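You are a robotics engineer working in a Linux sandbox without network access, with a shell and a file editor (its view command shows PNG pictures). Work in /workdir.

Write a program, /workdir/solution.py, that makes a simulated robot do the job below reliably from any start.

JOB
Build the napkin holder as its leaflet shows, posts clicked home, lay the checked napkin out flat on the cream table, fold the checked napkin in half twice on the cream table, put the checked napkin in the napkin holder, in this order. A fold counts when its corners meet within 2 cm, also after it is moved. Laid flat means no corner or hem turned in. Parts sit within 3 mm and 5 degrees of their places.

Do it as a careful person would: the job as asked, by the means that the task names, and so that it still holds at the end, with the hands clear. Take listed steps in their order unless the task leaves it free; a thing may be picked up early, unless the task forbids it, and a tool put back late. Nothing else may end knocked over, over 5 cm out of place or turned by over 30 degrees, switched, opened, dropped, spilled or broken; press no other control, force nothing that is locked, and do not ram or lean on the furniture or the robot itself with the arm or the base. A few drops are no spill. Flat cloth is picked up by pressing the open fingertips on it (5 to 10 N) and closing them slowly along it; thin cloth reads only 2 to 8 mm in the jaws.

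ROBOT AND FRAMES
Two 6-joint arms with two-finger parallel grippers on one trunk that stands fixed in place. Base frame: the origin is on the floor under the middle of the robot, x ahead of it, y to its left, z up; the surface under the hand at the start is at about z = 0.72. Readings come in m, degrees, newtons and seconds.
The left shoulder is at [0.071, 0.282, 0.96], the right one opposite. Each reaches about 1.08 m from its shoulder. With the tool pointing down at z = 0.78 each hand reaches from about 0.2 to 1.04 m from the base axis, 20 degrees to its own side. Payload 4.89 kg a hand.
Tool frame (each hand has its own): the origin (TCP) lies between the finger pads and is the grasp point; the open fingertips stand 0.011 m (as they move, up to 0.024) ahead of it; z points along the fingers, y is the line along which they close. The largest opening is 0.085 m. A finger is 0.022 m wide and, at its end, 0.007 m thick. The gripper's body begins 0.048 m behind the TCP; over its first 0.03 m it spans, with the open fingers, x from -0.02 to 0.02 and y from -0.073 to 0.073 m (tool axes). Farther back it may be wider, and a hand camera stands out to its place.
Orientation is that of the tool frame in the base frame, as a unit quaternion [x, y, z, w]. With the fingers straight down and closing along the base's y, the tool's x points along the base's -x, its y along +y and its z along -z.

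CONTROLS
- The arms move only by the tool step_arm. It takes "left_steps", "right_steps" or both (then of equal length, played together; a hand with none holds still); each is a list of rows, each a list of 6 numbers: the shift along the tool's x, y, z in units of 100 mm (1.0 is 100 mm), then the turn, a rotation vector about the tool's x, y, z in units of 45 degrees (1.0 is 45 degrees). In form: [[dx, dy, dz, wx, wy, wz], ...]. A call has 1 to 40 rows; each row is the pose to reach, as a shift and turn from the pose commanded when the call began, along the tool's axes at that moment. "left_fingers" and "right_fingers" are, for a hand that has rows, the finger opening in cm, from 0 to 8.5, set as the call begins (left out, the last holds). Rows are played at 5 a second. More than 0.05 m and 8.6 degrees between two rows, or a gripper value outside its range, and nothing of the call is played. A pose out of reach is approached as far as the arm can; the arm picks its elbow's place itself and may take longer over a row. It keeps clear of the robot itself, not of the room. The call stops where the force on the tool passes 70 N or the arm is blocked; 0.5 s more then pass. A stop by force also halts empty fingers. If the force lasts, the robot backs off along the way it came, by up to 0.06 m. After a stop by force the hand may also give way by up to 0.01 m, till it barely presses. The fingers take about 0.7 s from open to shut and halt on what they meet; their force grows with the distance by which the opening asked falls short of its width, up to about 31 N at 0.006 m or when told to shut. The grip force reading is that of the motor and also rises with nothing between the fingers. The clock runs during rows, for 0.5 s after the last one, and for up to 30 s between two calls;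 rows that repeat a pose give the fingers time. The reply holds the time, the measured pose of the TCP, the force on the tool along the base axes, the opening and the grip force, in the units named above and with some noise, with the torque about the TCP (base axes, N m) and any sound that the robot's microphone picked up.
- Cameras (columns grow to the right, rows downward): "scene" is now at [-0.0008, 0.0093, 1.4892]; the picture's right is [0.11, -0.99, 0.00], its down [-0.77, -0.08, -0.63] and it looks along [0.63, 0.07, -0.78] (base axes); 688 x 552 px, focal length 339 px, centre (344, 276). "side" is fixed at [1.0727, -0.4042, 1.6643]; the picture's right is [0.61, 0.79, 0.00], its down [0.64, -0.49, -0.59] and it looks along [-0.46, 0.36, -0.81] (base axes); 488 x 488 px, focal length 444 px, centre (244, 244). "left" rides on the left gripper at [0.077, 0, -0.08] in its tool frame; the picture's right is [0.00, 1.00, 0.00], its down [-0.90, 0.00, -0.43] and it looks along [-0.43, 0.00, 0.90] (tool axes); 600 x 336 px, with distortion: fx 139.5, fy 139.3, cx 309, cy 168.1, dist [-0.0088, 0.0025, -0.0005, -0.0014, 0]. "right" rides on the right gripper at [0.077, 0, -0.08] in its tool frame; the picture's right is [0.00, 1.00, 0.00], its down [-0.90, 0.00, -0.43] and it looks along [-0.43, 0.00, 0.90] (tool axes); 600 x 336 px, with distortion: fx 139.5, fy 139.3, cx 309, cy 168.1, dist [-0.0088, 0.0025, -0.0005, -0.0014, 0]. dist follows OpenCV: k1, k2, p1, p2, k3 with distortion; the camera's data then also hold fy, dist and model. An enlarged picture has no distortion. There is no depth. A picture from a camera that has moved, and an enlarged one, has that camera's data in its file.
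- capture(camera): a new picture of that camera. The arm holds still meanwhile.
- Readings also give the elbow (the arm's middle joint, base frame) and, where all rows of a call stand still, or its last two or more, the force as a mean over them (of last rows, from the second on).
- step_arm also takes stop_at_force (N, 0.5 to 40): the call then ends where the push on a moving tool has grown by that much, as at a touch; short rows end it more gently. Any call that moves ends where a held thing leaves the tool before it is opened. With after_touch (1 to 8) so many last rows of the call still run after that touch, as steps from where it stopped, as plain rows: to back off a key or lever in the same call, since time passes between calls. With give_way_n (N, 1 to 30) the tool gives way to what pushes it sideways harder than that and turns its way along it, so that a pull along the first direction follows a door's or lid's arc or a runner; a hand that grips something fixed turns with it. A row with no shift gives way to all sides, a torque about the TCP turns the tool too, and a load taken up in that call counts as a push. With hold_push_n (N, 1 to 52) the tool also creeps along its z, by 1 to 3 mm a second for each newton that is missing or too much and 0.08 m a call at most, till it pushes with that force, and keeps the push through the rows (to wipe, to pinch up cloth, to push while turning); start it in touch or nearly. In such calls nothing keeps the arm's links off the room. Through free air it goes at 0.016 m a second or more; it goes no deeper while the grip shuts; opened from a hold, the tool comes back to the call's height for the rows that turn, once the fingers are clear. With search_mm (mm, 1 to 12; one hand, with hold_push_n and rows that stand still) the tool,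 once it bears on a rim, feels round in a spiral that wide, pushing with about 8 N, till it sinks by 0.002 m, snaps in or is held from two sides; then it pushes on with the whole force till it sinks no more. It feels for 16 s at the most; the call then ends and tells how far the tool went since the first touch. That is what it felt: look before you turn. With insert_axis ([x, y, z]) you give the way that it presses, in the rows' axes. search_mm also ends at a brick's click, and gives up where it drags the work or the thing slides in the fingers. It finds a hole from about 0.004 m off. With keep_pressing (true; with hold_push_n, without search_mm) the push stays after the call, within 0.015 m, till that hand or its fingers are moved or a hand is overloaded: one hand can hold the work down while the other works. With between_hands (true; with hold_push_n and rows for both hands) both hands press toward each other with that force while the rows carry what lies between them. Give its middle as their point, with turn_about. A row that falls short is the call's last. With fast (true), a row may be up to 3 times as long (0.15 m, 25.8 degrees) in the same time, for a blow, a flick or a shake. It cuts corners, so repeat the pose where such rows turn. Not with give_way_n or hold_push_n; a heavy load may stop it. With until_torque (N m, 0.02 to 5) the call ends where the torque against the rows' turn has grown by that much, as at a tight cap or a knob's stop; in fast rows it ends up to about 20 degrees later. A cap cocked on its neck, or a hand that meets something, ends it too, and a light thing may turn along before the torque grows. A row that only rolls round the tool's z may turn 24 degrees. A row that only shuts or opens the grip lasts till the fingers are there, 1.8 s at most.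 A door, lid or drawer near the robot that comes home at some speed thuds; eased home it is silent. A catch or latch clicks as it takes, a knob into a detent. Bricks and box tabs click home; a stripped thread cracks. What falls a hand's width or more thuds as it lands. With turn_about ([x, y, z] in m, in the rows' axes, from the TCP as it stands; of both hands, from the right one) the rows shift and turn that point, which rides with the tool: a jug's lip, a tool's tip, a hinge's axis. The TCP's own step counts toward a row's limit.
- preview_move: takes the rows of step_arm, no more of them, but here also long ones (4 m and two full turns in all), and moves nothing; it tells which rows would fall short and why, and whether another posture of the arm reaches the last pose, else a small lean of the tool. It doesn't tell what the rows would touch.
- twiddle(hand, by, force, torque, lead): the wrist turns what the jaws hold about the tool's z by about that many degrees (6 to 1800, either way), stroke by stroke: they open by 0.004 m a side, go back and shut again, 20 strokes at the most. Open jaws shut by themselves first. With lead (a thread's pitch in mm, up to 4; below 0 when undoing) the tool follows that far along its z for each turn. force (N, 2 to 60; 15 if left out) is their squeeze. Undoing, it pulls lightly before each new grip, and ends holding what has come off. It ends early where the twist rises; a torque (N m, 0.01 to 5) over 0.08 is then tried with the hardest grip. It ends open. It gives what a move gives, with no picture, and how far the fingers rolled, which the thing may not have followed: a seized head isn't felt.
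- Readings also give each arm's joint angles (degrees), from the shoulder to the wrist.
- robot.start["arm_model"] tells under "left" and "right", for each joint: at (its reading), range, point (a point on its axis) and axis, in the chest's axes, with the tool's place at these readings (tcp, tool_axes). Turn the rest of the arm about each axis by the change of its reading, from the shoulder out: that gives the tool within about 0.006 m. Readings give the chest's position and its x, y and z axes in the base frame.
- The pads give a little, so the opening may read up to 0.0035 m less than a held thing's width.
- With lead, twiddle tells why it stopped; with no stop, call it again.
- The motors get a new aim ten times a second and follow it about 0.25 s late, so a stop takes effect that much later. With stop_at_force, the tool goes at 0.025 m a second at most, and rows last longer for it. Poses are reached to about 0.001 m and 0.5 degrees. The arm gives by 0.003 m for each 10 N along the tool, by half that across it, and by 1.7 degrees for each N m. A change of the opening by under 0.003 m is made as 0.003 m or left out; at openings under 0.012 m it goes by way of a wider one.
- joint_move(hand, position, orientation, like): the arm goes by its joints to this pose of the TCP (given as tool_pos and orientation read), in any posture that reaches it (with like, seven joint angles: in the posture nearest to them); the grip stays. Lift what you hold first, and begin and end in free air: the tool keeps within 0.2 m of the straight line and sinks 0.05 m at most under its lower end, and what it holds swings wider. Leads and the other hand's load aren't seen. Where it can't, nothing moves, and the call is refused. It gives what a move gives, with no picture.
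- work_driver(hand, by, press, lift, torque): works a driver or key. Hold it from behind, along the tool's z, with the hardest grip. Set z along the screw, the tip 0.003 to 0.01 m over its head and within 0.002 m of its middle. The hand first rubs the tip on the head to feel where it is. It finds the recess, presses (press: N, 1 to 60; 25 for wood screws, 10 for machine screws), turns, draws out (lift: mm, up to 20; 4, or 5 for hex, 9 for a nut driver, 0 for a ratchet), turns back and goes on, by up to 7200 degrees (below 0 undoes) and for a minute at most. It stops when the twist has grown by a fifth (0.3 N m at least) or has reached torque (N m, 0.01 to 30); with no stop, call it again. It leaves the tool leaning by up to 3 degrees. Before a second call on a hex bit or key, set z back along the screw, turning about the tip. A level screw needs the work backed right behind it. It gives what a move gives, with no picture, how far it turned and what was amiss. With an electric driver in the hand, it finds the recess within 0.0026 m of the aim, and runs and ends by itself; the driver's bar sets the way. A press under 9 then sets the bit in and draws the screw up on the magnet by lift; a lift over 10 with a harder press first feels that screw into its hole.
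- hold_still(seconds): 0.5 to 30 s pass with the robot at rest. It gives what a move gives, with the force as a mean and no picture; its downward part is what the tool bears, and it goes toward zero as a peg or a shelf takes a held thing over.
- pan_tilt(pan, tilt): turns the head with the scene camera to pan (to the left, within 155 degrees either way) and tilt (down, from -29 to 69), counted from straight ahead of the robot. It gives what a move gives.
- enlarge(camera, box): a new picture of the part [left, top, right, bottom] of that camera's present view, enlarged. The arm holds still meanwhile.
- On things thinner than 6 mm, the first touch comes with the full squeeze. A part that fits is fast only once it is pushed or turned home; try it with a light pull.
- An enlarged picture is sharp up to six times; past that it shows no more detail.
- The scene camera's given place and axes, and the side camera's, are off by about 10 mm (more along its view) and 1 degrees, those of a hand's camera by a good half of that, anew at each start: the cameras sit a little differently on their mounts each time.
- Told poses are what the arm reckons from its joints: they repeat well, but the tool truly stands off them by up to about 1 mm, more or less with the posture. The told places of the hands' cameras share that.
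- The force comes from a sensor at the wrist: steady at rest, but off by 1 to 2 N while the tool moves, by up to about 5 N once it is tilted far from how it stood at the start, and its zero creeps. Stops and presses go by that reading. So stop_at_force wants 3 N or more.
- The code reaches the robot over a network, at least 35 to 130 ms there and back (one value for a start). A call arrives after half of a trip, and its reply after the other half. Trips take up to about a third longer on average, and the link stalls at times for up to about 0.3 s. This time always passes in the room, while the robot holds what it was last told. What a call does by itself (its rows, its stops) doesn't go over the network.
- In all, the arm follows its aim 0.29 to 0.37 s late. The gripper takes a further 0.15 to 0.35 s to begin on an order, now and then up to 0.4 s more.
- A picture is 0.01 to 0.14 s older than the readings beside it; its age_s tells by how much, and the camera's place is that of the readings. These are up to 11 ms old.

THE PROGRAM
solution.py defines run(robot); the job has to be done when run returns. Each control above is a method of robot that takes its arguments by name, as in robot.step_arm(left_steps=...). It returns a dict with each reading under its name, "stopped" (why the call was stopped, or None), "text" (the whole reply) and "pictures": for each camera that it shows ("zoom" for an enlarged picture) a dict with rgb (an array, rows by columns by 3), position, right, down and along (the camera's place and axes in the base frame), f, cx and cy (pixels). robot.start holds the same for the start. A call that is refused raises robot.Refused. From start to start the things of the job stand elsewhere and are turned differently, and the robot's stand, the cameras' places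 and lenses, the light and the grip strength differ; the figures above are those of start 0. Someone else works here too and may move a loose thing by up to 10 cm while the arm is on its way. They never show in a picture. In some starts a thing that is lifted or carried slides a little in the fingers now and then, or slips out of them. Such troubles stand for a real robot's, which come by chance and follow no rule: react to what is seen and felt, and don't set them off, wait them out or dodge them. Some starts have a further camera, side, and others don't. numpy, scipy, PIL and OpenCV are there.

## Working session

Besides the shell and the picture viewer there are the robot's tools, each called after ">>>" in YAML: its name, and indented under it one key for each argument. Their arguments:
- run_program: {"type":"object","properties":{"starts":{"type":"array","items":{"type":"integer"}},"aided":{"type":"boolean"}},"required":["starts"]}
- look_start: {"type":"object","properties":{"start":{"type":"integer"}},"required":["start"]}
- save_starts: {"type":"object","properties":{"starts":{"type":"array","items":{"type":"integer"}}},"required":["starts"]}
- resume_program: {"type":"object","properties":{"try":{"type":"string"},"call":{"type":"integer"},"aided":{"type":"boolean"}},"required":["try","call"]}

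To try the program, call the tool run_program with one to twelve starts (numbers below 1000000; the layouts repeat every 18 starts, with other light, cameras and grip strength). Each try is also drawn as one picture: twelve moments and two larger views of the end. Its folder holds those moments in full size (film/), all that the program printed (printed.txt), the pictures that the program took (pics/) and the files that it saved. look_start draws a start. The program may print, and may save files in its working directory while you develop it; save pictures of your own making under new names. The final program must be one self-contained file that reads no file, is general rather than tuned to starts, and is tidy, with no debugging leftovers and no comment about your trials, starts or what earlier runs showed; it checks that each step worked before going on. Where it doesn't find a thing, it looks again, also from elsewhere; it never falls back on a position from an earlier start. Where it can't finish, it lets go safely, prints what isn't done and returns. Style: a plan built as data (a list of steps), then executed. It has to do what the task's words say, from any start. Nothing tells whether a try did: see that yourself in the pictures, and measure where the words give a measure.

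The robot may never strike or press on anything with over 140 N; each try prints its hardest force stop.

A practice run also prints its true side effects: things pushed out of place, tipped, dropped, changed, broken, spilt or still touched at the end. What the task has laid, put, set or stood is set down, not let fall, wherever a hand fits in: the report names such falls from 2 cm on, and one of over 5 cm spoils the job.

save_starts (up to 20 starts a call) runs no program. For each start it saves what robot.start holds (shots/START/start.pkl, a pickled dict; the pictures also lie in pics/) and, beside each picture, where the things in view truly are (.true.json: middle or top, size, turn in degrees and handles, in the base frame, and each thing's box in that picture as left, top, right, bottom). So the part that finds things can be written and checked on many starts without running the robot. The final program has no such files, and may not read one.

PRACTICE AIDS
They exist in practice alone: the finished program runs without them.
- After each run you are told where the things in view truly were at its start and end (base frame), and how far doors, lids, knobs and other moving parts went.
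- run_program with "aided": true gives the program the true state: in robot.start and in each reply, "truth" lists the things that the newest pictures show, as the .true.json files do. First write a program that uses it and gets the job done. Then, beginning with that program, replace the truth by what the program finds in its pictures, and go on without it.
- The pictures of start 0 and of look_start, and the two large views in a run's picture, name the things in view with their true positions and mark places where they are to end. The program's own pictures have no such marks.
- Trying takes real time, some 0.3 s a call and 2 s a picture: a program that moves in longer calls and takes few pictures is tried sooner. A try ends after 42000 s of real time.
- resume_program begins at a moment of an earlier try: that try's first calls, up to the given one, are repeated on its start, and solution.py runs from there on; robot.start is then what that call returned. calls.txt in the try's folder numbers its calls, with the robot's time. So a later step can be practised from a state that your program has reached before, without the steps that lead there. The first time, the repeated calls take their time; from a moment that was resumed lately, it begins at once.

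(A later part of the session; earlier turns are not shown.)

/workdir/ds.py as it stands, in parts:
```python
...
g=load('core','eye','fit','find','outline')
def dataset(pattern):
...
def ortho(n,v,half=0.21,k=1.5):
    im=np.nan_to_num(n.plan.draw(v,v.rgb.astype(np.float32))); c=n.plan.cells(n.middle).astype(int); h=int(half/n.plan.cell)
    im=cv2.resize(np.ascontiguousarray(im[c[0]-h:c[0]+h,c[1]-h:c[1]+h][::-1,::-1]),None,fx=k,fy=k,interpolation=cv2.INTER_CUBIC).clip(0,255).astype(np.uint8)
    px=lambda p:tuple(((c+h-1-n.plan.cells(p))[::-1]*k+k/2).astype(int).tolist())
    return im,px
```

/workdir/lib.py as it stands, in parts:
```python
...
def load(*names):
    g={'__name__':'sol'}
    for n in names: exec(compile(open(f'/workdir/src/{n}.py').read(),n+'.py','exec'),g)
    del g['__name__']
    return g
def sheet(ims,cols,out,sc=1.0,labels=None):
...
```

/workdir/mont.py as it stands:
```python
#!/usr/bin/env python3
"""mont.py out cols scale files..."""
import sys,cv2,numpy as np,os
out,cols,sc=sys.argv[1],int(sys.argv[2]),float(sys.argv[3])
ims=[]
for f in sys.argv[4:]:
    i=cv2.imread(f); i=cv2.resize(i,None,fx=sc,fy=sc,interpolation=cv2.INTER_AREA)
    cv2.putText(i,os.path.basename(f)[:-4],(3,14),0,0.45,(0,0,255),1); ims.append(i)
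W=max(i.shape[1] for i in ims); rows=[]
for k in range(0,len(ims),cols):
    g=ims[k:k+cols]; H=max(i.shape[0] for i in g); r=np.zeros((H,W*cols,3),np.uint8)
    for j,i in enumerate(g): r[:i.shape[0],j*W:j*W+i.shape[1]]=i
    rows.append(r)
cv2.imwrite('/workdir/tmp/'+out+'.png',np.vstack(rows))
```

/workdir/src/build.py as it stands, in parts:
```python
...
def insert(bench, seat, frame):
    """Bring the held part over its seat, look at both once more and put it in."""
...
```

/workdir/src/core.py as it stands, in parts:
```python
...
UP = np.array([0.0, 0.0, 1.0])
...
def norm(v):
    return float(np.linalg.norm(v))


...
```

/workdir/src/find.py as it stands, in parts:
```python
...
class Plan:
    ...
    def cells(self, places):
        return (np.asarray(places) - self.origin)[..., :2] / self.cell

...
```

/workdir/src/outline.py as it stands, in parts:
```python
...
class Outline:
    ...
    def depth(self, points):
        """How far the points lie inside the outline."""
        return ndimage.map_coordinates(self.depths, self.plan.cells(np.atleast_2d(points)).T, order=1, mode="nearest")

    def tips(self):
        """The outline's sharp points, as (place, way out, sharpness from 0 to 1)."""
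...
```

```bash
cd /workdir && cat src/find.py; cat ds.py; cat tmp/tc.py; cat cl.py; grep -h "cloth" runs/032_start32/log.txt | cut -c1-170 | tail -22
```

```text
# ---------------------------------------------------------------- finding things

def ramp(values, zero, one):
    return np.clip((values - zero) / (one - zero), 0, 1)


def tint_kept(logs):
    """The share of their tint that colours keep; the camera washes it out of the brightest."""
    return ramp(logs[..., 1:2], np.log(268), np.log(225))


def table_white(view):
    """The table's tint, taken from the brightest of what lies below the camera."""
    colours = Plan(view.place, 0.6, 0.01).draw(view, view.logs).reshape(-1, 3)
    colours = colours[(colours[:, 1] > np.nanpercentile(colours[:, 1], 95) - 0.22) & (tint_kept(colours)[:, 0] > 0.5)]
    return np.median((colours - colours.mean(1, keepdims=True)) / tint_kept(colours), axis=0)


def untinted(view):
    """The logarithms of the picture's red, green and blue, with the table made grey."""
    return cv2.split((view.logs - view.white * tint_kept(view.logs)).astype(np.float32))


def colour_maps(view):
    """How much each pixel looks like the table, the plate, a post, a slat or the napkin."""
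    red, green, blue = (cv2.GaussianBlur(colour, (0, 0), 0.8) for colour in untinted(view))
    warm, pink = red - blue, red + blue - 2 * green
    light = green - np.percentile(green, 90)
    return {"table": ramp(abs(warm), 0.11, 0.06) * ramp(abs(pink), 0.08, 0.04) * ramp(light, -0.9, -0.6),
            PLATE: ramp(warm, -0.07, -0.13) * ramp(warm, -0.4, -0.3) * ramp(pink, -0.04, 0),
            POST: ramp(pink, 0.02, 0.07) * ramp(pink, 0.42, 0.32) * ramp(warm, -0.13, -0.03),
            SLAT: ramp(warm, 0.15, 0.28) * ramp(pink, 0.06, 0.01),
            "napkin": ramp(warm, -0.28, -0.38)}


class Plan:
    """A square map of a level plane; rows run along x and columns along y."""

    def __init__(self, middle, half, cell, z=TABLE):
        self.cell, self.count = cell, int(2 * half / cell)
        self.origin = vec(middle[0] - half, middle[1] - half, z)

    def places(self, cells):
        return self.origin + np.insert(np.asarray(cells, float), 2, 0, axis=-1) * self.cell

    def cells(self, places):
        return (np.asarray(places) - self.origin)[..., :2] / self.cell

    def grid(self):
        return self.places(np.indices((self.count,) * 2).transpose(1, 2, 0))

    def draw(self, view, image):
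        return view.sample(view.project(self.grid()), image)


def lookup(view, mask, points, unseen):
    pixels = np.rint(view.project(points)).astype(int)
    shown = ((pixels >= 0) & (pixels < mask.shape[::-1])).all(-1)
    return np.where(shown, mask[pixels[..., 1] * shown, pixels[..., 0] * shown], unseen)


def resting(shape, axes, place):
    """The frame of the shape with these axes as it rests on the given point."""
    return pose(place - UP * (shape.corners @ axes.T)[:, 2].min(), axes)


def match_outline(view, mask, shape, axes, places, yaws, backdrop=None):
    """The resting frame, over the places and yaws, whose outline best fits the mask, and its score."""
    half = np.abs(axes) @ shape.half
    spots = [np.linspace(-h + 0.002, h - 0.002, 2 if h < 0.01 else 3 if h < 0.05 else 7) for h in half[:2]]
    inner = np.array(list(itertools.product(*spots, (0.003, 2 * half[2] - 0.003))))
    gap = 0.004 + min(half[:2]) / 6
    rim = np.array([(x, side * (half[1] + gap), 0) for x in spots[0][::2] for side in (-1, 1)]
                   + [(side * (half[0] + gap), y, 0) for y in spots[1] for side in (-1, 1)])
    best = (-1.0, None)
    for yaw in yaws if len(places) else ():
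        spin = turn(UP, yaw)
        around = places[:, None] + rim @ spin.T
        outer = np.minimum(lookup(view, mask, around, 0.3), lookup(view, mask, around + UP * 2 * half[2], 0.3))
        if backdrop is not None:
            outer = np.maximum(outer, 1 - lookup(view, backdrop, around, 0.3))
        scores = lookup(view, mask, places[:, None] + inner @ spin.T, 0.4).mean(1) - 0.6 * outer.mean(1)
        if scores.max() > best[0]:
            best = (float(scores.max()), resting(shape, spin @ axes, places[scores.argmax()]))
    return best


def find_plate(view):
    """The frame of the middle of the plate's top, or None."""
    maps, plan = colour_maps(view), Plan(view.place, 0.9, 0.01)
    solid = cv2.blur(np.nan_to_num(plan.draw(view, maps[PLATE])), (13, 13)) > 0.75
    places = plan.places(np.argwhere(solid))
    for _ in range(3):
        score, frame = match_outline(view, maps[PLATE], SLAB, np.eye(3), places, range(0, 90, 5), maps["table"])
        if score < 0.3:
            break
        frame, share = best_around(lambda guess: fit_flat([view], PLATE, guess, (0.012, 0.008, 0.005, 0.003)), frame, 0.02)
        if share > 0.4:
            return frame
        places = places[np.linalg.norm(places - frame[:3, 3], axis=1) > 0.12]
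    return None


def find_table(view, holder):
    """The corners, anticlockwise, of the part of the table top that reaches to just behind the plate."""
    plan = Plan(holder[:3, 3], 0.9, 0.005)
    bare = ndimage.binary_opening(plan.draw(view, colour_maps(view)["table"]) > 0.5, iterations=3)
    bare[int(plan.cells(holder[:3, 3] + 0.32)[0]):] = False
    labels, _ = ndimage.label(bare)
    near = np.linalg.norm(plan.grid() - holder[:3, 3], axis=2) < 0.22
    cells = np.argwhere(np.isin(labels, labels[near & bare])).astype(np.float32)
    if len(cells) < 1000:
        raise Trouble("the table does not show")
    box = cv2.boxPoints(cv2.minAreaRect(cells))
    return plan.places(cv2.convexHull(box)[:, 0])


def inside(outline, points):
    """How far the points lie inside a convex outline that runs anticlockwise."""
    sides = np.roll(outline, -1, 0) - outline
    inward = np.cross(UP, sides / np.linalg.norm(sides, axis=1, keepdims=True))
    return ((np.asarray(points)[..., None, :] - outline) * inward).sum(-1).min(-1)


LYING, FLAT = turn((0, 1, 0), 90), turn((1, 0, 0), 90)
RESTS = {POST: [(LYING, range(yaw, yaw + 45, 9)) for yaw in (0, 45, 90, 135)] + [(np.eye(3), range(0, 90, 9))],
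         SLAT: [(np.eye(3), range(0, 180, 3)), (FLAT, range(0, 180, 3))]}
END_FOR_END = pose(vec(0, 0, 0), turn((1, 0, 0), 180))


def find_parts(view, shape, places, count, others=()):
    """Up to `count` parts of that shape resting on the places, as (frame, share of edges that match)."""
    mask, found = colour_maps(view)[shape], []

    def erase(thing, frame):
        outline = cv2.convexHull(view.project(apply(frame, thing.corners)).clip(-1e4, 1e4).astype(np.int32))
        cv2.fillConvexPoly(mask, outline, 0.15)

    for thing, frame in others:
        if thing is shape:
            erase(thing, frame)
    for _ in range(count + 2):
        places = places[lookup(view, mask, places + UP * 0.01, 0) > 0.4]
        fits = []
        for axes, yaws in RESTS[shape]:
            score, frame = match_outline(view, mask, shape, axes, places, yaws)
            for guess in ([frame, frame @ END_FOR_END] if shape is POST else [frame]) if score > 0.4 else ():
                fitted, share = fit_flat([view], shape, guess, others=others)
                fits.append((share + 0.5 * score, share, fitted))
        if not fits or len(found) == count:
            break
        _, share, frame = max(fits, key=lambda fit: fit[0])
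        erase(shape, frame)
        if share > 0.3:
            found.append((frame, share))
    return found
"""dev: dataset of traced napkins"""
from lib import *
import numpy as np,cv2,glob,pickle,os
g=load('core','eye','fit','find','outline')
def dataset(pattern):
    out=[]
    for f in sorted(glob.glob(pattern)):
        s=pickle.load(open(f.replace('_cloth.pkl','_state.pk'),'rb'))
        if s['middle'] is None or s['truth'] is None: continue
        v,_=reload_view(g,f)
        H=np.linalg.inv(s['holder']) if s['holder'] is not None else None
        n,whole=g['trace'](v,s['middle'],lambda p:(g['inside'](s['table'],p)>-0.02)&(np.abs(g['apply'](H,p)[...,:2]).max(-1)>0.132))
        if n is None or not whole: continue
        out.append((f.split('/')[-2][1:]+':'+os.path.basename(f)[1:4],n,v,np.array(s['truth']['own_corners']),s))
    return out
def ortho(n,v,half=0.21,k=1.5):
    im=np.nan_to_num(n.plan.draw(v,v.rgb.astype(np.float32))); c=n.plan.cells(n.middle).astype(int); h=int(half/n.plan.cell)
    im=cv2.resize(np.ascontiguousarray(im[c[0]-h:c[0]+h,c[1]-h:c[1]+h][::-1,::-1]),None,fx=k,fy=k,interpolation=cv2.INTER_CUBIC).clip(0,255).astype(np.uint8)
    px=lambda p:tuple(((c+h-1-n.plan.cells(p))[::-1]*k+k/2).astype(int).tolist())
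    return im,px
import sys; sys.path.insert(0,'/workdir')
from ds import *
import time
D=dataset(sys.argv[1]); a,b,st=map(int,sys.argv[2:5])
ims=[];L=[];t=time.time()
for name,n,v,c,s in D[a:b:st]:
    im,px=ortho(n,v,k=1)
    for p in c: cv2.circle(im,px(p),2,(255,0,0),-1)
    for m in n.marks:
        cv2.circle(im,px(m.place),6 if m.corner else 3,(0,200,0) if m.corner else (255,255,0),1+m.corner)
    ims.append(im);L.append(name[8:])
print((time.time()-t)/len(ims))
sheet(ims,8,'out',0.92,L)
#!/usr/bin/env python3
"""cl.py run [from to]: cloth notes"""
import sys,re
n=0;on=False;a=int(sys.argv[2]) if len(sys.argv)>2 else 0;b=int(sys.argv[3]) if len(sys.argv)>3 else 9999;out=''
for l in open(f'/workdir/runs/{sys.argv[1]}/log.txt'):
    if l.startswith('#'):
        n=int(l[1:].split()[0])
        if on and a<=n<=b and ('limit' in l or 'short' in l or 'left the tool' in l or 'heard' in l or 'blocked' in l): out+=f'\n  !#{n} '+re.split(r"g=[\d.]+",l)[-1].strip()[:110]
        continue
    t=l[6:].strip()
    if 'STEP make' in t: on=True
    if not on or not a<=n<=b or t.startswith(('pic','holder')): continue
    if t.startswith('sweep'): out+=' S'+t[9]
    elif t.startswith(('pinch','span','unmoved','scoop','press')): out+=' '+t
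    else: out+='\n'+t
print(out)
   >> cloth 79 #605 a=0.435 box=0.294x0.204 open=0.41 top=0.765  d=[67, 241, 167, 227, 215, 285] z=[1, 14, 4, 13]
   >> cloth 80 #621 a=0.481 box=0.346x0.238 open=0.46 top=0.748  d=[66, 292, 188, 237, 299, 191] z=[14, 28, 1, 7]
   >> cloth 81 #637 a=0.461 box=0.289x0.244 open=0.44 top=0.765  d=[70, 288, 257, 255, 245, 227] z=[1, 1, 21, 13]
   >> cloth 82 #653 a=0.420 box=0.293x0.206 open=0.39 top=0.765  d=[69, 266, 139, 211, 217, 232] z=[31, 2, 11, 33]
   >> cloth 83 #669 a=0.493 box=0.317x0.211 open=0.47 top=0.751  d=[113, 273, 159, 237, 345, 217] z=[1, 3, 1, 20]
   >> cloth 84 #685 a=0.390 box=0.291x0.207 open=0.37 top=0.773  d=[99, 256, 70, 225, 288, 206] z=[16, 10, 45, 24]
   >> cloth 85 #701 a=0.320 box=0.356x0.184 open=0.32 top=0.756  d=[158, 176, 177, 219, 274, 62] z=[9, 16, 18, 13]
   >> cloth 86 #717 a=0.295 box=0.276x0.179 open=0.29 top=0.76  d=[128, 192, 135, 127, 215, 57] z=[31, 19, 1, 15]
   >> cloth 87 #733 a=0.310 box=0.239x0.208 open=0.29 top=0.766  d=[98, 127, 172, 175, 213, 101] z=[21, 11, 3, 14]
   >> cloth 88 #749 a=0.456 box=0.268x0.251 open=0.42 top=0.759  d=[97, 199, 206, 189, 283, 177] z=[38, 10, 1, 9]
   >> cloth 89 #751 a=0.453 box=0.269x0.248 open=0.42 top=0.759  d=[97, 199, 206, 189, 283, 177] z=[38, 10, 1, 9]
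   >> cloth 90 #767 a=0.466 box=0.308x0.217 open=0.44 top=0.762  d=[210, 64, 248, 145, 257, 228] z=[2, 29, 2, 15]
   >> cloth 91 #783 a=0.693 box=0.313x0.278 gap=0.091 sq=0 open=0.65 top=0.75  d=[189, 290, 247, 139, 318, 273] z=[9, 1, 1, 13]
   >> cloth 92 #799 a=0.745 box=0.312x0.279 gap=0.089 sq=1 open=0.7 top=0.749  d=[201, 216, 205, 259, 325, 297] z=[20, 1, 17, 24]
   >> cloth 93 #863 a=0.970 box=0.330x0.328 gap=0.019 sq=1 open=0.9 top=0.74  d=[289, 308, 319, 308, 432, 433] z=[20, 1, 1, 17]
   >> cloth 94 #889 a=1.000 box=0.339x0.330 gap=0.008 sq=1 open=0.94 top=0.737  d=[319, 325, 320, 325, 464, 447] z=[15, 1, 1, 17]
   >> cloth 95 #891 a=1.001 box=0.340x0.331 gap=0.007 sq=1 open=0.94 top=0.737  d=[319, 325, 320, 325, 464, 447] z=[15, 1, 1, 17]
   >> cloth 96 #907 a=0.491 box=0.338x0.166 open=0.47 top=0.744  d=[37, 328, 25, 318, 339, 310] z=[1, 1, 1, 1]
   >> cloth 97 #909 a=0.490 box=0.338x0.164 open=0.47 top=0.744  d=[37, 328, 25, 318, 339, 310] z=[1, 1, 1, 1]
   >> cloth 98 #921 a=0.249 box=0.173x0.165 open=0.22 top=0.76  d=[45, 42, 39, 19, 40, 28] z=[4, 3, 1, 2]
   >> cloth 100 #925 a=0.250 box=0.174x0.165 open=0.22 top=0.76  d=[45, 42, 39, 19, 40, 28] z=[4, 3, 1, 2]
   >> cloth 101 #937 a=0.266 box=0.184x0.172 open=0.22 top=0.775  d=[61, 60, 45, 23, 60, 42] z=[22, 21, 13, 13]
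```

```bash
cd /workdir && ./mont.py out 4 0.8 runs/032_start32/c09[1-8].jpg && ./cl.py 032_start32 760 925 | cut -c1-220
```

```text
 span 0.089
cloth 90 #767 a=0.466 box=0.308x0.217 open=0.44 top=0.762  d=[210, 64, 248, 145, 257, 228] z=[2, 29, 2, 15]
two [('l', [0.474, 0.013], -123, 0), ('r', [0.457, -0.12], 101, 15)] pinch [0.002, 0.004] span 0.188
cloth 91 #783 a=0.693 box=0.313x0.278 gap=0.091 sq=0 open=0.65 top=0.75  d=[189, 290, 247, 139, 318, 273] z=[9, 1, 1, 13]
two [('l', [0.459, 0.088], -131, 0), ('r', [0.505, -0.128], 123, 0)] pinch [0.002, 0.0029] span 0.204
cloth 92 #799 a=0.745 box=0.312x0.279 gap=0.089 sq=1 open=0.7 top=0.749  d=[201, 216, 205, 259, 325, 297] z=[20, 1, 17, 24] Sl Sl Sl Sl Sl Sl Sl Sr Sr Sr
  !#861 stopped in row 3 (right hand): the held thing left the tool; the commanded pose is now the measured one
cloth 93 #863 a=0.970 box=0.330x0.328 gap=0.019 sq=1 open=0.9 top=0.74  d=[289, 308, 319, 308, 432, 433] z=[20, 1, 1, 17] Sr Sr Sr
  !#881 stopped in row 3 (right hand): the held thing left the tool; the commanded pose is now the measured one Sr
  !#887 stopped in row 3 (right hand): the held thing left the tool; the commanded pose is now the measured one
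cloth 94 #889 a=1.000 box=0.339x0.330 gap=0.008 sq=1 open=0.94 top=0.737  d=[319, 325, 320, 325, 464, 447] z=[15, 1, 1, 17]
STEP fold the napkin in half 5316
cloth 95 #891 a=1.001 box=0.340x0.331 gap=0.007 sq=1 open=0.94 top=0.737  d=[319, 325, 320, 325, 464, 447] z=[15, 1, 1, 17]
fold [('l', [0.665, 0.018], -85, 0), ('r', [0.676, -0.25], 95, 0)] unmoved 0 50 pinch [0.0036, 0.0023]
cloth 96 #907 a=0.491 box=0.338x0.166 open=0.47 top=0.744  d=[37, 328, 25, 318, 339, 310] z=[1, 1, 1, 1]
STEP fold the napkin in half again 5425
cloth 97 #909 a=0.490 box=0.338x0.164 open=0.47 top=0.744  d=[37, 328, 25, 318, 339, 310] z=[1, 1, 1, 1]
fold [('r', [0.66, -0.023], 0, 0)] unmoved 1 61 pinch [0.0029]
cloth 98 #921 a=0.249 box=0.173x0.165 open=0.22 top=0.76  d=[45, 42, 39, 19, 40, 28] z=[4, 3, 1, 2]
STEP put the napkin in the holder 5506
cloth 100 #925 a=0.250 box=0.174x0.165 open=0.22 top=0.76  d=[45, 42, 39, 19, 40, 28] z=[4, 3, 1, 2]
```

View /workdir/tmp/out.png

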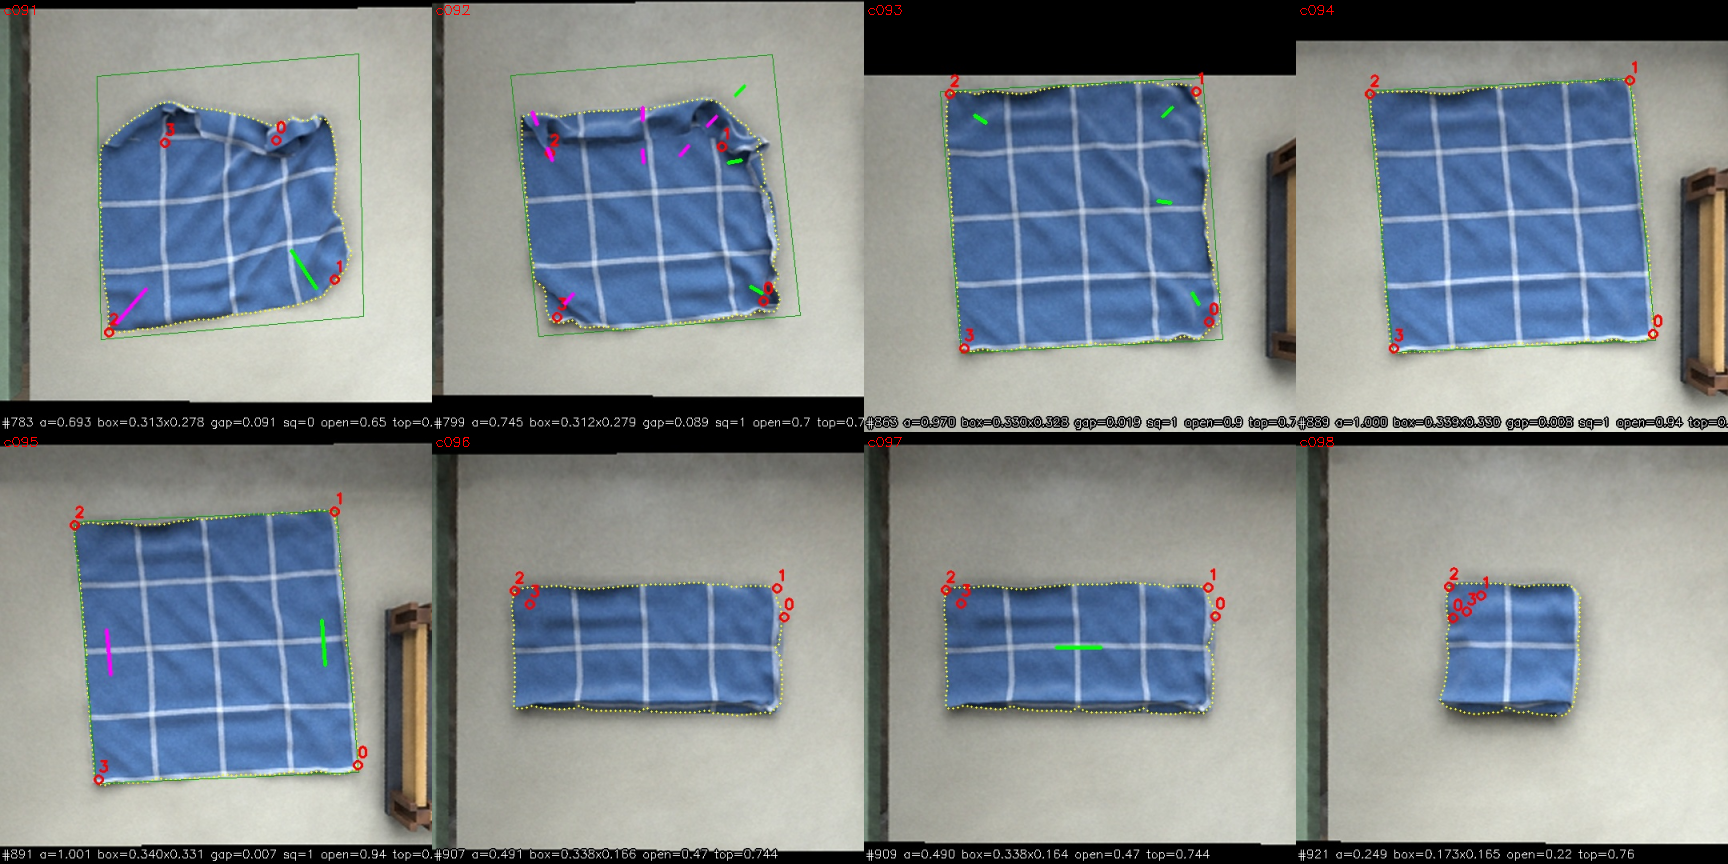

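```bash
cd /workdir && ./cl.py 032_start32 400 560 | cut -c1-200; grep -E "^#(522|525|541) " runs/032_start32/log.txt | cut -c1-60; ./cl.py 032_start28 400 600 | cut -c1-200;  grep -E "^#(514) " runs/032_start28/log.txt | cut -c1-60; ./mont.py out 4 0.8 runs/032_start32/c0{69,70,71,73}.jpg runs/032_start28/c07[3-6].jpg
```

```text
cloth 63 #402 a=1.012 box=0.336x0.332 gap=0.024 sq=1 open=0.97 top=0.73  d=[322, 327, 328, 318, 451, 461] z=[-33, 3, 1, 10]
two [('l', [0.4, 0.085], -106, 0), ('r', [0.521, -0.149], 164, 0)] pinch [0.002, 0.002] span 0.249
cloth 64 #418 a=0.918 box=0.336x0.308 gap=0.055 sq=1 open=0.87 top=0.746  d=[262, 204, 251, 332, 364, 367] z=[8, 2, 6, 1] Sr
  !#424 stopped in row 3 (right hand): the held thing left the tool; the commanded pose is now the measured one Sr Sr Sr Sr Sr Sr
cloth 65 #462 a=1.029 box=0.337x0.337 gap=0.014 sq=1 open=0.97 top=0.73  d=[317, 317, 332, 335, 468, 451] z=[8, 9, 1, 1] Sr
cloth 66 #470 a=1.029 box=0.336x0.336 gap=0.010 sq=1 open=0.99 top=0.729  d=[321, 318, 331, 334, 468, 454] z=[8, 8, 1, 1]
STEP fold the napkin in half 1731
cloth 67 #472 a=1.028 box=0.336x0.336 gap=0.012 sq=1 open=0.99 top=0.729  d=[321, 318, 331, 334, 468, 454] z=[8, 8, 1, 1]
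TROUBLE the napkin no longer lies flat within reach
STEP lay the napkin out flat 1733
cloth 68 #474 a=1.030 box=0.337x0.336 gap=0.011 sq=1 open=0.99 top=0.729  d=[321, 318, 331, 334, 468, 454] z=[8, 8, 1, 1] Sl Sl Sl Sr
cloth 69 #502 a=1.025 box=0.338x0.336 gap=0.015 sq=1 open=0.98 top=0.729  d=[319, 324, 337, 333, 477, 450] z=[1, 7, 1, 1] Sl
cloth 70 #512 a=1.033 box=0.338x0.338 gap=0.013 sq=1 open=1.0 top=0.729  d=[323, 322, 336, 336, 477, 455] z=[1, 7, 1, 1] Sl
cloth 71 #522 a=1.034 box=0.338x0.338 gap=0.011 sq=1 open=1.0 top=0.729  d=[323, 323, 336, 336, 477, 455] z=[1, 7, 1, 1]
STEP fold the napkin in half 1926
cloth 72 #525 a=1.035 box=0.340x0.337 gap=0.012 sq=1 open=1.0 top=0.729  d=[323, 323, 336, 336, 477, 455] z=[1, 7, 1, 1]
fold [('l', [0.67, 0.144], -91, 0), ('r', [0.668, -0.124], 89, 0)] unmoved 0 49 pinch [0.002, 0.002]
cloth 73 #541 a=0.528 box=0.339x0.169 open=0.5 top=0.734  d=[23, 324, 8, 335, 342, 317] z=[1, 14, 2, 1]
STEP fold the napkin in half again 2100
cloth 74 #543 a=0.528 box=0.339x0.170 open=0.5 top=0.734  d=[23, 324, 8, 335, 342, 317] z=[1, 14, 2, 1]
fold [('r', [0.657, -0.026], 0, 0)] unmoved 0 62 pinch [0.0023]
cloth 75 #555 a=0.270 box=0.192x0.172 open=0.26 top=0.748  d=[49, 31, 24, 45, 69, 19] z=[1, 20, 1, 1]
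TROUBLE the quarters do not meet
STEP lay the napkin out flat 2257
cloth 76 #557 a=0.271 box=0.193x0.172 open=0.26 top=0.748  d=[49, 31, 24, 45, 69, 19] z=[1, 20, 1, 1]
two [('l', [0.661, 0.06], -59, 15), ('r', [0.683, -0.066], 47, 0)]
#522 t=982.9 real=1926 enlarge {'camera': 'right', 'box': [2
#525 t=992.3 real=1932 enlarge {'camera': 'left', 'box': [20
#541 t=1030.6 real=2100 enlarge {'camera': 'right', 'box': [
 Sr
  !#407 stopped in row 3 (right hand): the held thing left the tool; the commanded pose is now the measured one Sr Sr Sr
  !#425 stopped in row 3 (right hand): the held thing left the tool; the commanded pose is now the measured one Sr Sr Sr
  !#443 stopped in row 2 (right hand): the held thing left the tool; the commanded pose is now the measured one
cloth 70 #446 a=0.730 box=0.322x0.312 gap=0.097 sq=1 open=0.72 top=0.752 CUT d=[240, 170, 230, 321, 362, 294] z=[1, 26, 1, 2]
cloth 71 #448 a=0.774 box=0.339x0.312 gap=0.097 sq=1 open=0.72 top=0.752  d=[240, 170, 230, 321, 362, 294] z=[1, 26, 1, 2]
two [('l', [0.734, 0.26], -120, 0), ('r', [0.788, 0.005], 140, 0)] pinch [0.0019, 0.0019] span 0.239
cloth 72 #464 a=0.964 box=0.334x0.332 gap=0.051 sq=1 open=0.9 top=0.749  d=[249, 320, 278, 213, 375, 366] z=[29, 23, 1, 9] Sl Sl Sl Sr Sr Sr
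cloth 73 #504 a=1.013 box=0.336x0.332 gap=0.028 sq=1 open=0.95 top=0.743  d=[323, 326, 297, 312, 470, 417] z=[9, 18, 1, 22] Sr
cloth 74 #514 a=1.032 box=0.338x0.337 gap=0.003 sq=1 open=0.97 top=0.738  d=[323, 326, 329, 329, 469, 456] z=[9, 18, 1, 1]
STEP fold the napkin in half 3070
cloth 75 #517 a=1.020 box=0.336x0.334 gap=0.005 sq=1 open=0.97 top=0.738  d=[323, 326, 329, 329, 469, 456] z=[9, 18, 1, 1]
fold [('l', [0.794, 0.124], -87, 0), ('r', [0.805, -0.143], 93, 0)] unmoved 0 48 pinch [0.0048, 0.0019]
cloth 76 #533 a=0.498 box=0.344x0.165 open=0.47 top=0.742  d=[61, 302, 3, 332, 334, 300] z=[1, 1, 4, 3]
STEP fold the napkin in half again 3197
cloth 77 #535 a=0.501 box=0.342x0.166 open=0.47 top=0.742  d=[61, 302, 3, 332, 334, 300] z=[1, 1, 4, 3]
fold [('r', [0.735, 0.019], 0, 0)] unmoved 0 62 pinch [0.0032]
cloth 78 #549 a=0.249 box=0.179x0.167 open=0.25 top=0.76  d=[52, 47, 9, 36, 43, 46] z=[40, 1, 0, 8]
STEP put the napkin in the holder 3291
cloth 80 #555 a=0.248 box=0.178x0.168 open=0.25 top=0.76  d=[52, 47, 9, 36, 43, 46] z=[40, 1, 0, 8] unmoved 8 58 scoop 0.0 0.0024
cloth 81 #568 a=0.245 box=0.179x0.171 open=0.25 top=0.77  d=[61, 49, 14, 38, 37, 37] z=[29, 13, 13, 19]
STEP take the hands away 3414
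#514 t=1102.9 real=3069 enlarge {'camera': 'left', 'box': [2
```

View /workdir/tmp/out.png

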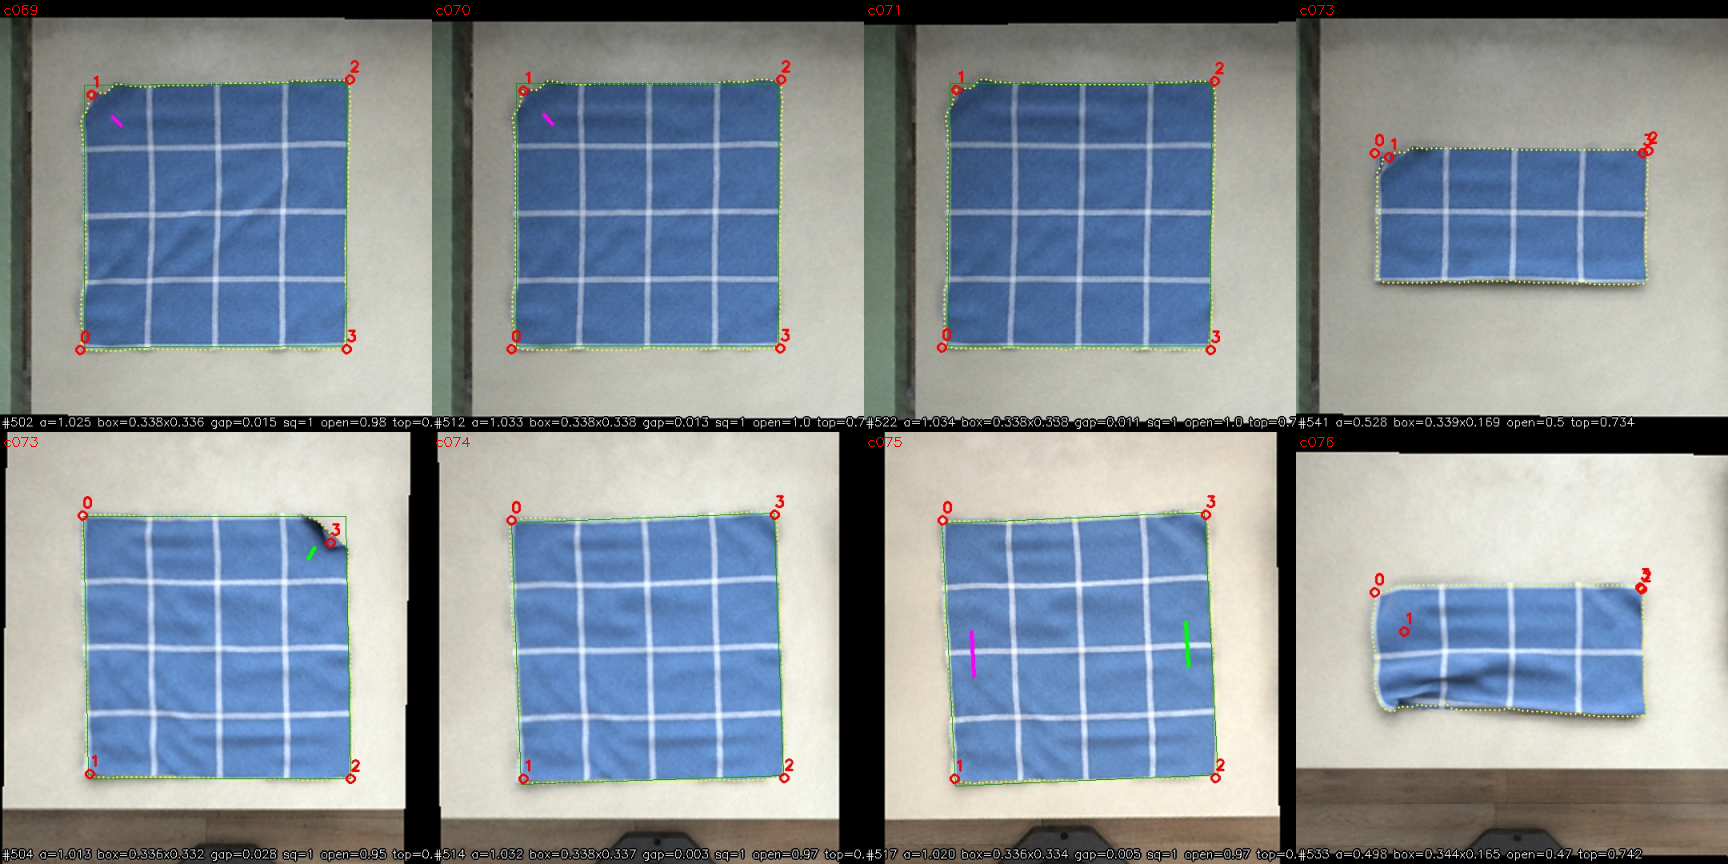

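```bash
cd /workdir && cat > tmp/tk.py <<'E'
import sys; sys.path.insert(0,'/workdir')
from ds import *
import re
ims=[];L=[]
for run in sorted(glob.glob(sys.argv[1])):
    lines=[l for l in open(run+'/log.txt') if l.startswith('   >>')]
    want=[];flag=0
    for l in lines:
        t=l[6:]
        if t.startswith('one'): flag=2
        if t.startswith('cloth') and flag and 'CUT' not in t: want.append(int(t.split()[1])); flag-=1
    for k in want:
        for name,n,v,c,s in dataset(f'{run}/d{k:03d}_cloth.pkl'):
            im,px=ortho(n,v,0.23,k=1.4)
            for p in c: cv2.circle(im,px(p),3,(255,0,0),-1)
            for m in n.marks: cv2.circle(im,px(m.place),6 if m.corner else 3,(0,200,0) if m.corner else (255,255,0),1+m.corner)
            ims.append(im);L.append(name)
sheet(ims,6,'out',0.9,L)
E
python3 tmp/tk.py 'runs/032_start*'
```

```text
(no output)
```

View /workdir/tmp/out.png

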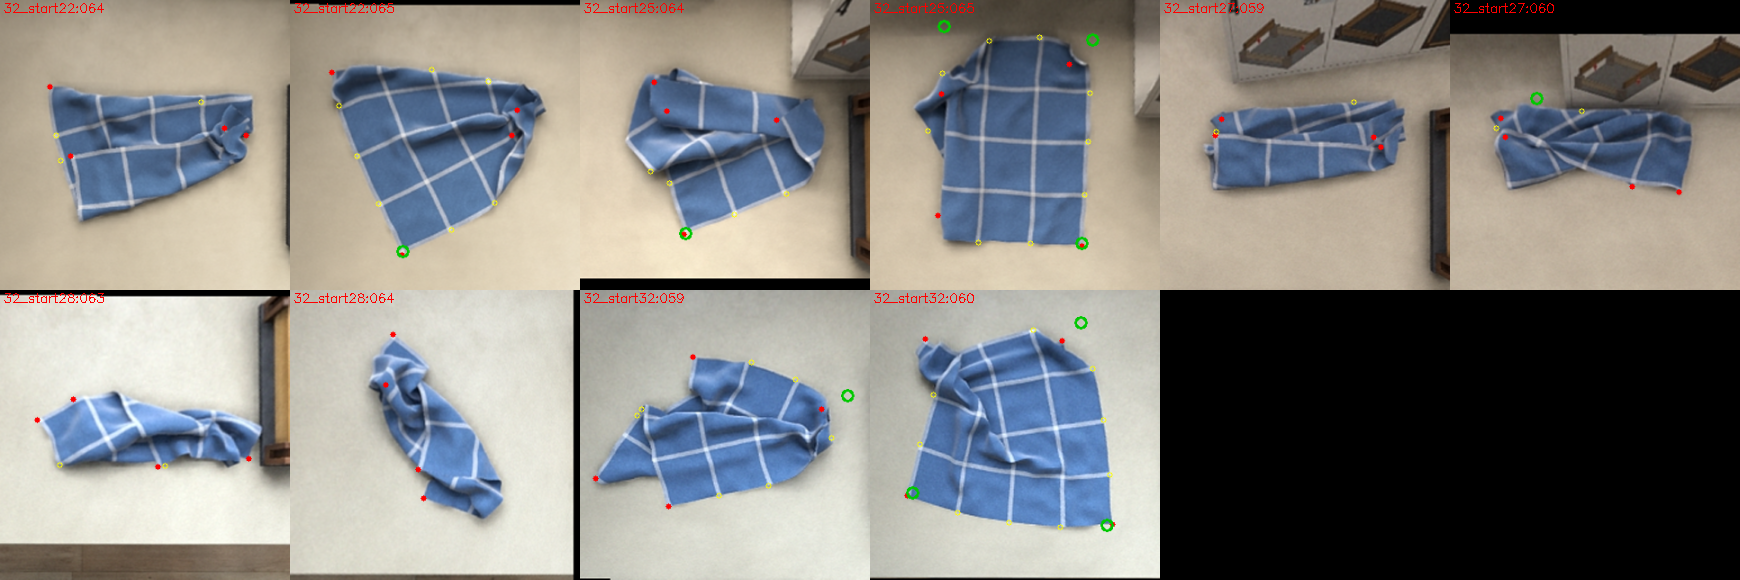

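```bash
cd /workdir && cat > tmp/tt.py <<'E'
import sys; sys.path.insert(0,'/workdir')
from ds import *
import pickle
from scipy import ndimage
U=g['unit'];N=g['norm'];R=g['ramp'];UP=g['UP']
D=dataset('runs/032_start*/d*_cloth.pkl')
def striped(n,p): return ndimage.map_coordinates(n.stripes.astype(float), np.moveaxis(n.plan.cells(p),-1,0), order=1)
def feats(n,tip):
    k=np.linalg.norm(n.rim-tip,axis=1).argmin(); out=[]
    for side in (1,-1):
        run=n.rim[(k+side*np.arange(3,46))%len(n.rim)]
        u=U(run[30:].mean(0)-run[:12].mean(0)); v=np.cross(UP,u); v=v*np.sign(n.depth(run[20]+v*0.008)[0]-n.depth(run[20]-v*0.008)[0])
        bend=np.ptp((run-run[0])@v)
        o=run.mean(0)+u*((tip-run.mean(0))@u)
        s=np.arange(0.014,0.1,0.002); t=np.arange(0.009,0.032,0.002)
        prof=np.max([striped(n,o+s[:,None,None]*u+t[None,:,None]*(v+u*sk)).mean(1) for sk in (-.25,-.12,0,.12,.25)],axis=0)
        hit=prof[(s>0.071)&(s<0.091)].max(); before=prof[s<0.062].max()
        out.append((bend,hit,before))
    return out
rows=[]
for name,n,v,c,s in D:
    if n.share>0.85: continue
    for tip,out,sh in n.tips():
        d=np.linalg.norm((c-tip)[:,:2],axis=1).min()
        mk=min([N(m.place-tip) for m in n.marks if m.corner],default=1)
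        rows.append((name,d,sh,mk,feats(n,tip),tip))
pickle.dump(rows,open('tmp/rows.pk','wb'))
d=np.array([r[1] for r in rows]);sh=np.array([r[2] for r in rows]);mk=np.array([r[3] for r in rows]);F=np.array([r[4] for r in rows])
pos=d<0.016;neg=d>0.03
print(len(rows),pos.sum(),neg.sum())
def rep(t,m): print(t,'tp',(m&pos).sum(),'fp',(m&neg).sum(),'mid',(m&~pos&~neg).sum())
rep('marks',mk<0.016)
for b in (0.008,0.012,0.02):
  for h in (0.5,0.7):
    for bf in (0.3,0.5):
        ok=(F[...,0]<b)&(F[...,1]>h)&(F[...,2]<bf)
        rep(f'{b} {h} {bf} any',ok.any(1)&(sh>0.5))
ok=(F[...,0]<0.012)&(F[...,1]>0.5)&(F[...,2]<0.5)
rep('both',ok.all(1)); rep('any+clear',ok.any(1)&(F[...,2].max(1)<0.5)&(sh>0.5)); rep('clear',(F[...,2].max(1)<0.5)&(sh>0.8));rep('sharp',sh>0.8)
E
python3 tmp/tt.py
```

```text
536 156 331
marks tp 69 fp 25 mid 0
0.008 0.5 0.3 any tp 86 fp 54 mid 6
0.008 0.5 0.5 any tp 92 fp 74 mid 7
0.008 0.7 0.3 any tp 83 fp 52 mid 6
0.008 0.7 0.5 any tp 88 fp 70 mid 7
0.012 0.5 0.3 any tp 90 fp 62 mid 10
0.012 0.5 0.5 any tp 100 fp 83 mid 13
0.012 0.7 0.3 any tp 86 fp 59 mid 9
0.012 0.7 0.5 any tp 94 fp 78 mid 10
0.02 0.5 0.3 any tp 94 fp 66 mid 11
0.02 0.5 0.5 any tp 107 fp 88 mid 14
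0.02 0.7 0.3 any tp 89 fp 61 mid 10
0.02 0.7 0.5 any tp 100 fp 81 mid 11
both tp 65 fp 36 mid 0
any+clear tp 73 fp 43 mid 2
clear tp 66 fp 27 mid 2
sharp tp 104 fp 75 mid 20
```

```bash
cd /workdir && cat > tmp/to.py <<'E'
import sys; sys.path.insert(0,'/workdir')
from lib import *
import numpy as np,ast,re,pickle
for run in sorted(glob.glob('runs/032_start*')):
    out=[];last=None;plan=None
    for l in open(run+'/log.txt'):
        if not l.startswith('   >>'): continue
        t=l[6:].strip()
        if t.startswith('cloth'):
            k=int(t.split()[1]); s=pickle.load(open(f'{run}/d{k:03d}_state.pk','rb'))
            if out and 'a=' in t and not out[-1].endswith(']'): out[-1]+=' ->'+t.split('a=')[1][:4]+']'
            last=np.array(s['truth']['own_corners'])[:,:2] if s['truth'] else None
        if t.startswith(('two ','one ')): plan=ast.literal_eval(t[4:])
        if t.startswith('fold'): plan=None
        if t.startswith('pinch') and plan and last is not None:
            o=ast.literal_eval(t[6:])
            out.append(f'[{k}: '+' '.join(f"d{1000*np.linalg.norm(last-p[1],axis=1).min():.0f}/o{1e4*x:.0f}" for p,x in zip(plan,o)))
    print(run,' '.join(out))
E
python3 tmp/to.py
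```

```text
runs/032_start18 
runs/032_start20 
runs/032_start22 [63: d21/o32 ->0.44] [64: d45/o24 d24/o53 ->0.61] [65: d45/o19 d47/o19 ->0.52] [66: d43/o36 d45/o29 ->0.58] [67: d43/o29 d45/o19 ->0.62] [68: d112/o19 d45/o29 ->0.64] [69: d43/o24 d46/o19 ->0.82] [72: d126/o16 d46/o24 ->0.54] [73: d45/o29 d43/o19 ->0.47] [74: d99/o29 d4/o24 ->0.51] [75: d44/o32 d43/o72 ->0.51] [76: d43/o32 d32/o19 ->0.57] [78: d35/o32 d44/o19 ->0.56] [79: d52/o32 d16/o24 ->0.59] [80: d31/o36 d44/o24 ->0.58] [81: d70/o29 d40/o29 ->0.59] [82: d31/o36 d41/o79 ->0.63] [83: d33/o29 d28/o24 ->0.66] [84: d37/o29 d45/o60 ->0.58] [85: d32/o36 d26/o19 ->0.62] [86: d47/o29 d43/o19 ->0.69] [87: d29/o29 d24/o32 ->0.72] [91: d38/o19 d43/o24 ->0.68] [92: d26/o29 d22/o19 ->0.80]
runs/032_start25 [63: d30/o20 ->0.50] [64: d46/o27 d48/o25 ->0.69] [65: d44/o27 d44/o25 ->0.64] [66: d37/o45 d45/o27 ->0.60] [67: d56/o53 d41/o27 ->0.64] [68: d30/o35 d42/o20 ->0.70] [69: d53/o73 d38/o25 ->0.74]
runs/032_start27 [58: d38/o32 ->0.32] [59: d28/o32 d26/o32 ->0.32] [60: d53/o35 d45/o26 ->0.54] [61: d11/o29 d43/o19 ->0.44] [62: d33/o35 d11/o35 ->0.41] [63: d73/o19 d43/o26 ->0.65] [64: d33/o19 d42/o19 ->0.83] [66: d44/o19 d43/o19 ->0.84] [68: d37/o19 d34/o19 ->0.84] [70: d44/o19 d42/o16 ->0.82] [72: d35/o26 d39/o19 ->0.84] [75: d43/o19 d43/o19 ->0.79] [78: d47/o26 d36/o19 ->0.87] [80: d41/o26 d42/o19 ->0.87] [82: d45/o80 d37/o26 ->0.83] [87: d40/o26 d42/o19 ->0.58] [88: d34/o26 d25/o29 ->0.69] [89: d43/o26 d41/o19 ->0.81]
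runs/032_start28 [62: d73/o29 ->0.27] [63: d55/o45 d70/o35 ->0.26] [64: d39/o35 d90/o35 ->0.22] [65: d31/o35 d86/o99 ->0.26] [66: d13/o35 d42/o19 ->0.48] [67: d37/o35 d43/o24 ->0.52] [68: d67/o32 d13/o24 ->0.77] [71: d46/o19 d44/o19 ->0.96]
runs/032_start31 
runs/032_start32 [58: d38/o29 ->0.51] [59: d42/o60 d46/o23 ->0.75] [63: d43/o20 d44/o20 ->0.91] [76: d43/o20 d101/o81 ->0.48] [77: d56/o36 d45/o23 ->0.61] [78: d43/o20 d19/o32 ->0.43] [79: d30/o23 d23/o32 ->0.48] [80: d26/o20 d13/o32 ->0.46] [81: d42/o20 d23/o44 ->0.42] [82: d45/o36 d34/o23 ->0.49] [83: d35/o29 d45/o68 ->0.39] [84: d32/o40 d29/o32 ->0.32] [85: d30/o29 d11/o64 ->0.29] [86: d21/o40 d22/o40 ->0.31] [87: d42/o20 d8/o92 ->0.45] [89: d43/o20 d48/o75 ->0.46] [90: d38/o20 d20/o40 ->0.69] [91: d43/o20 d40/o29 ->0.74]
```

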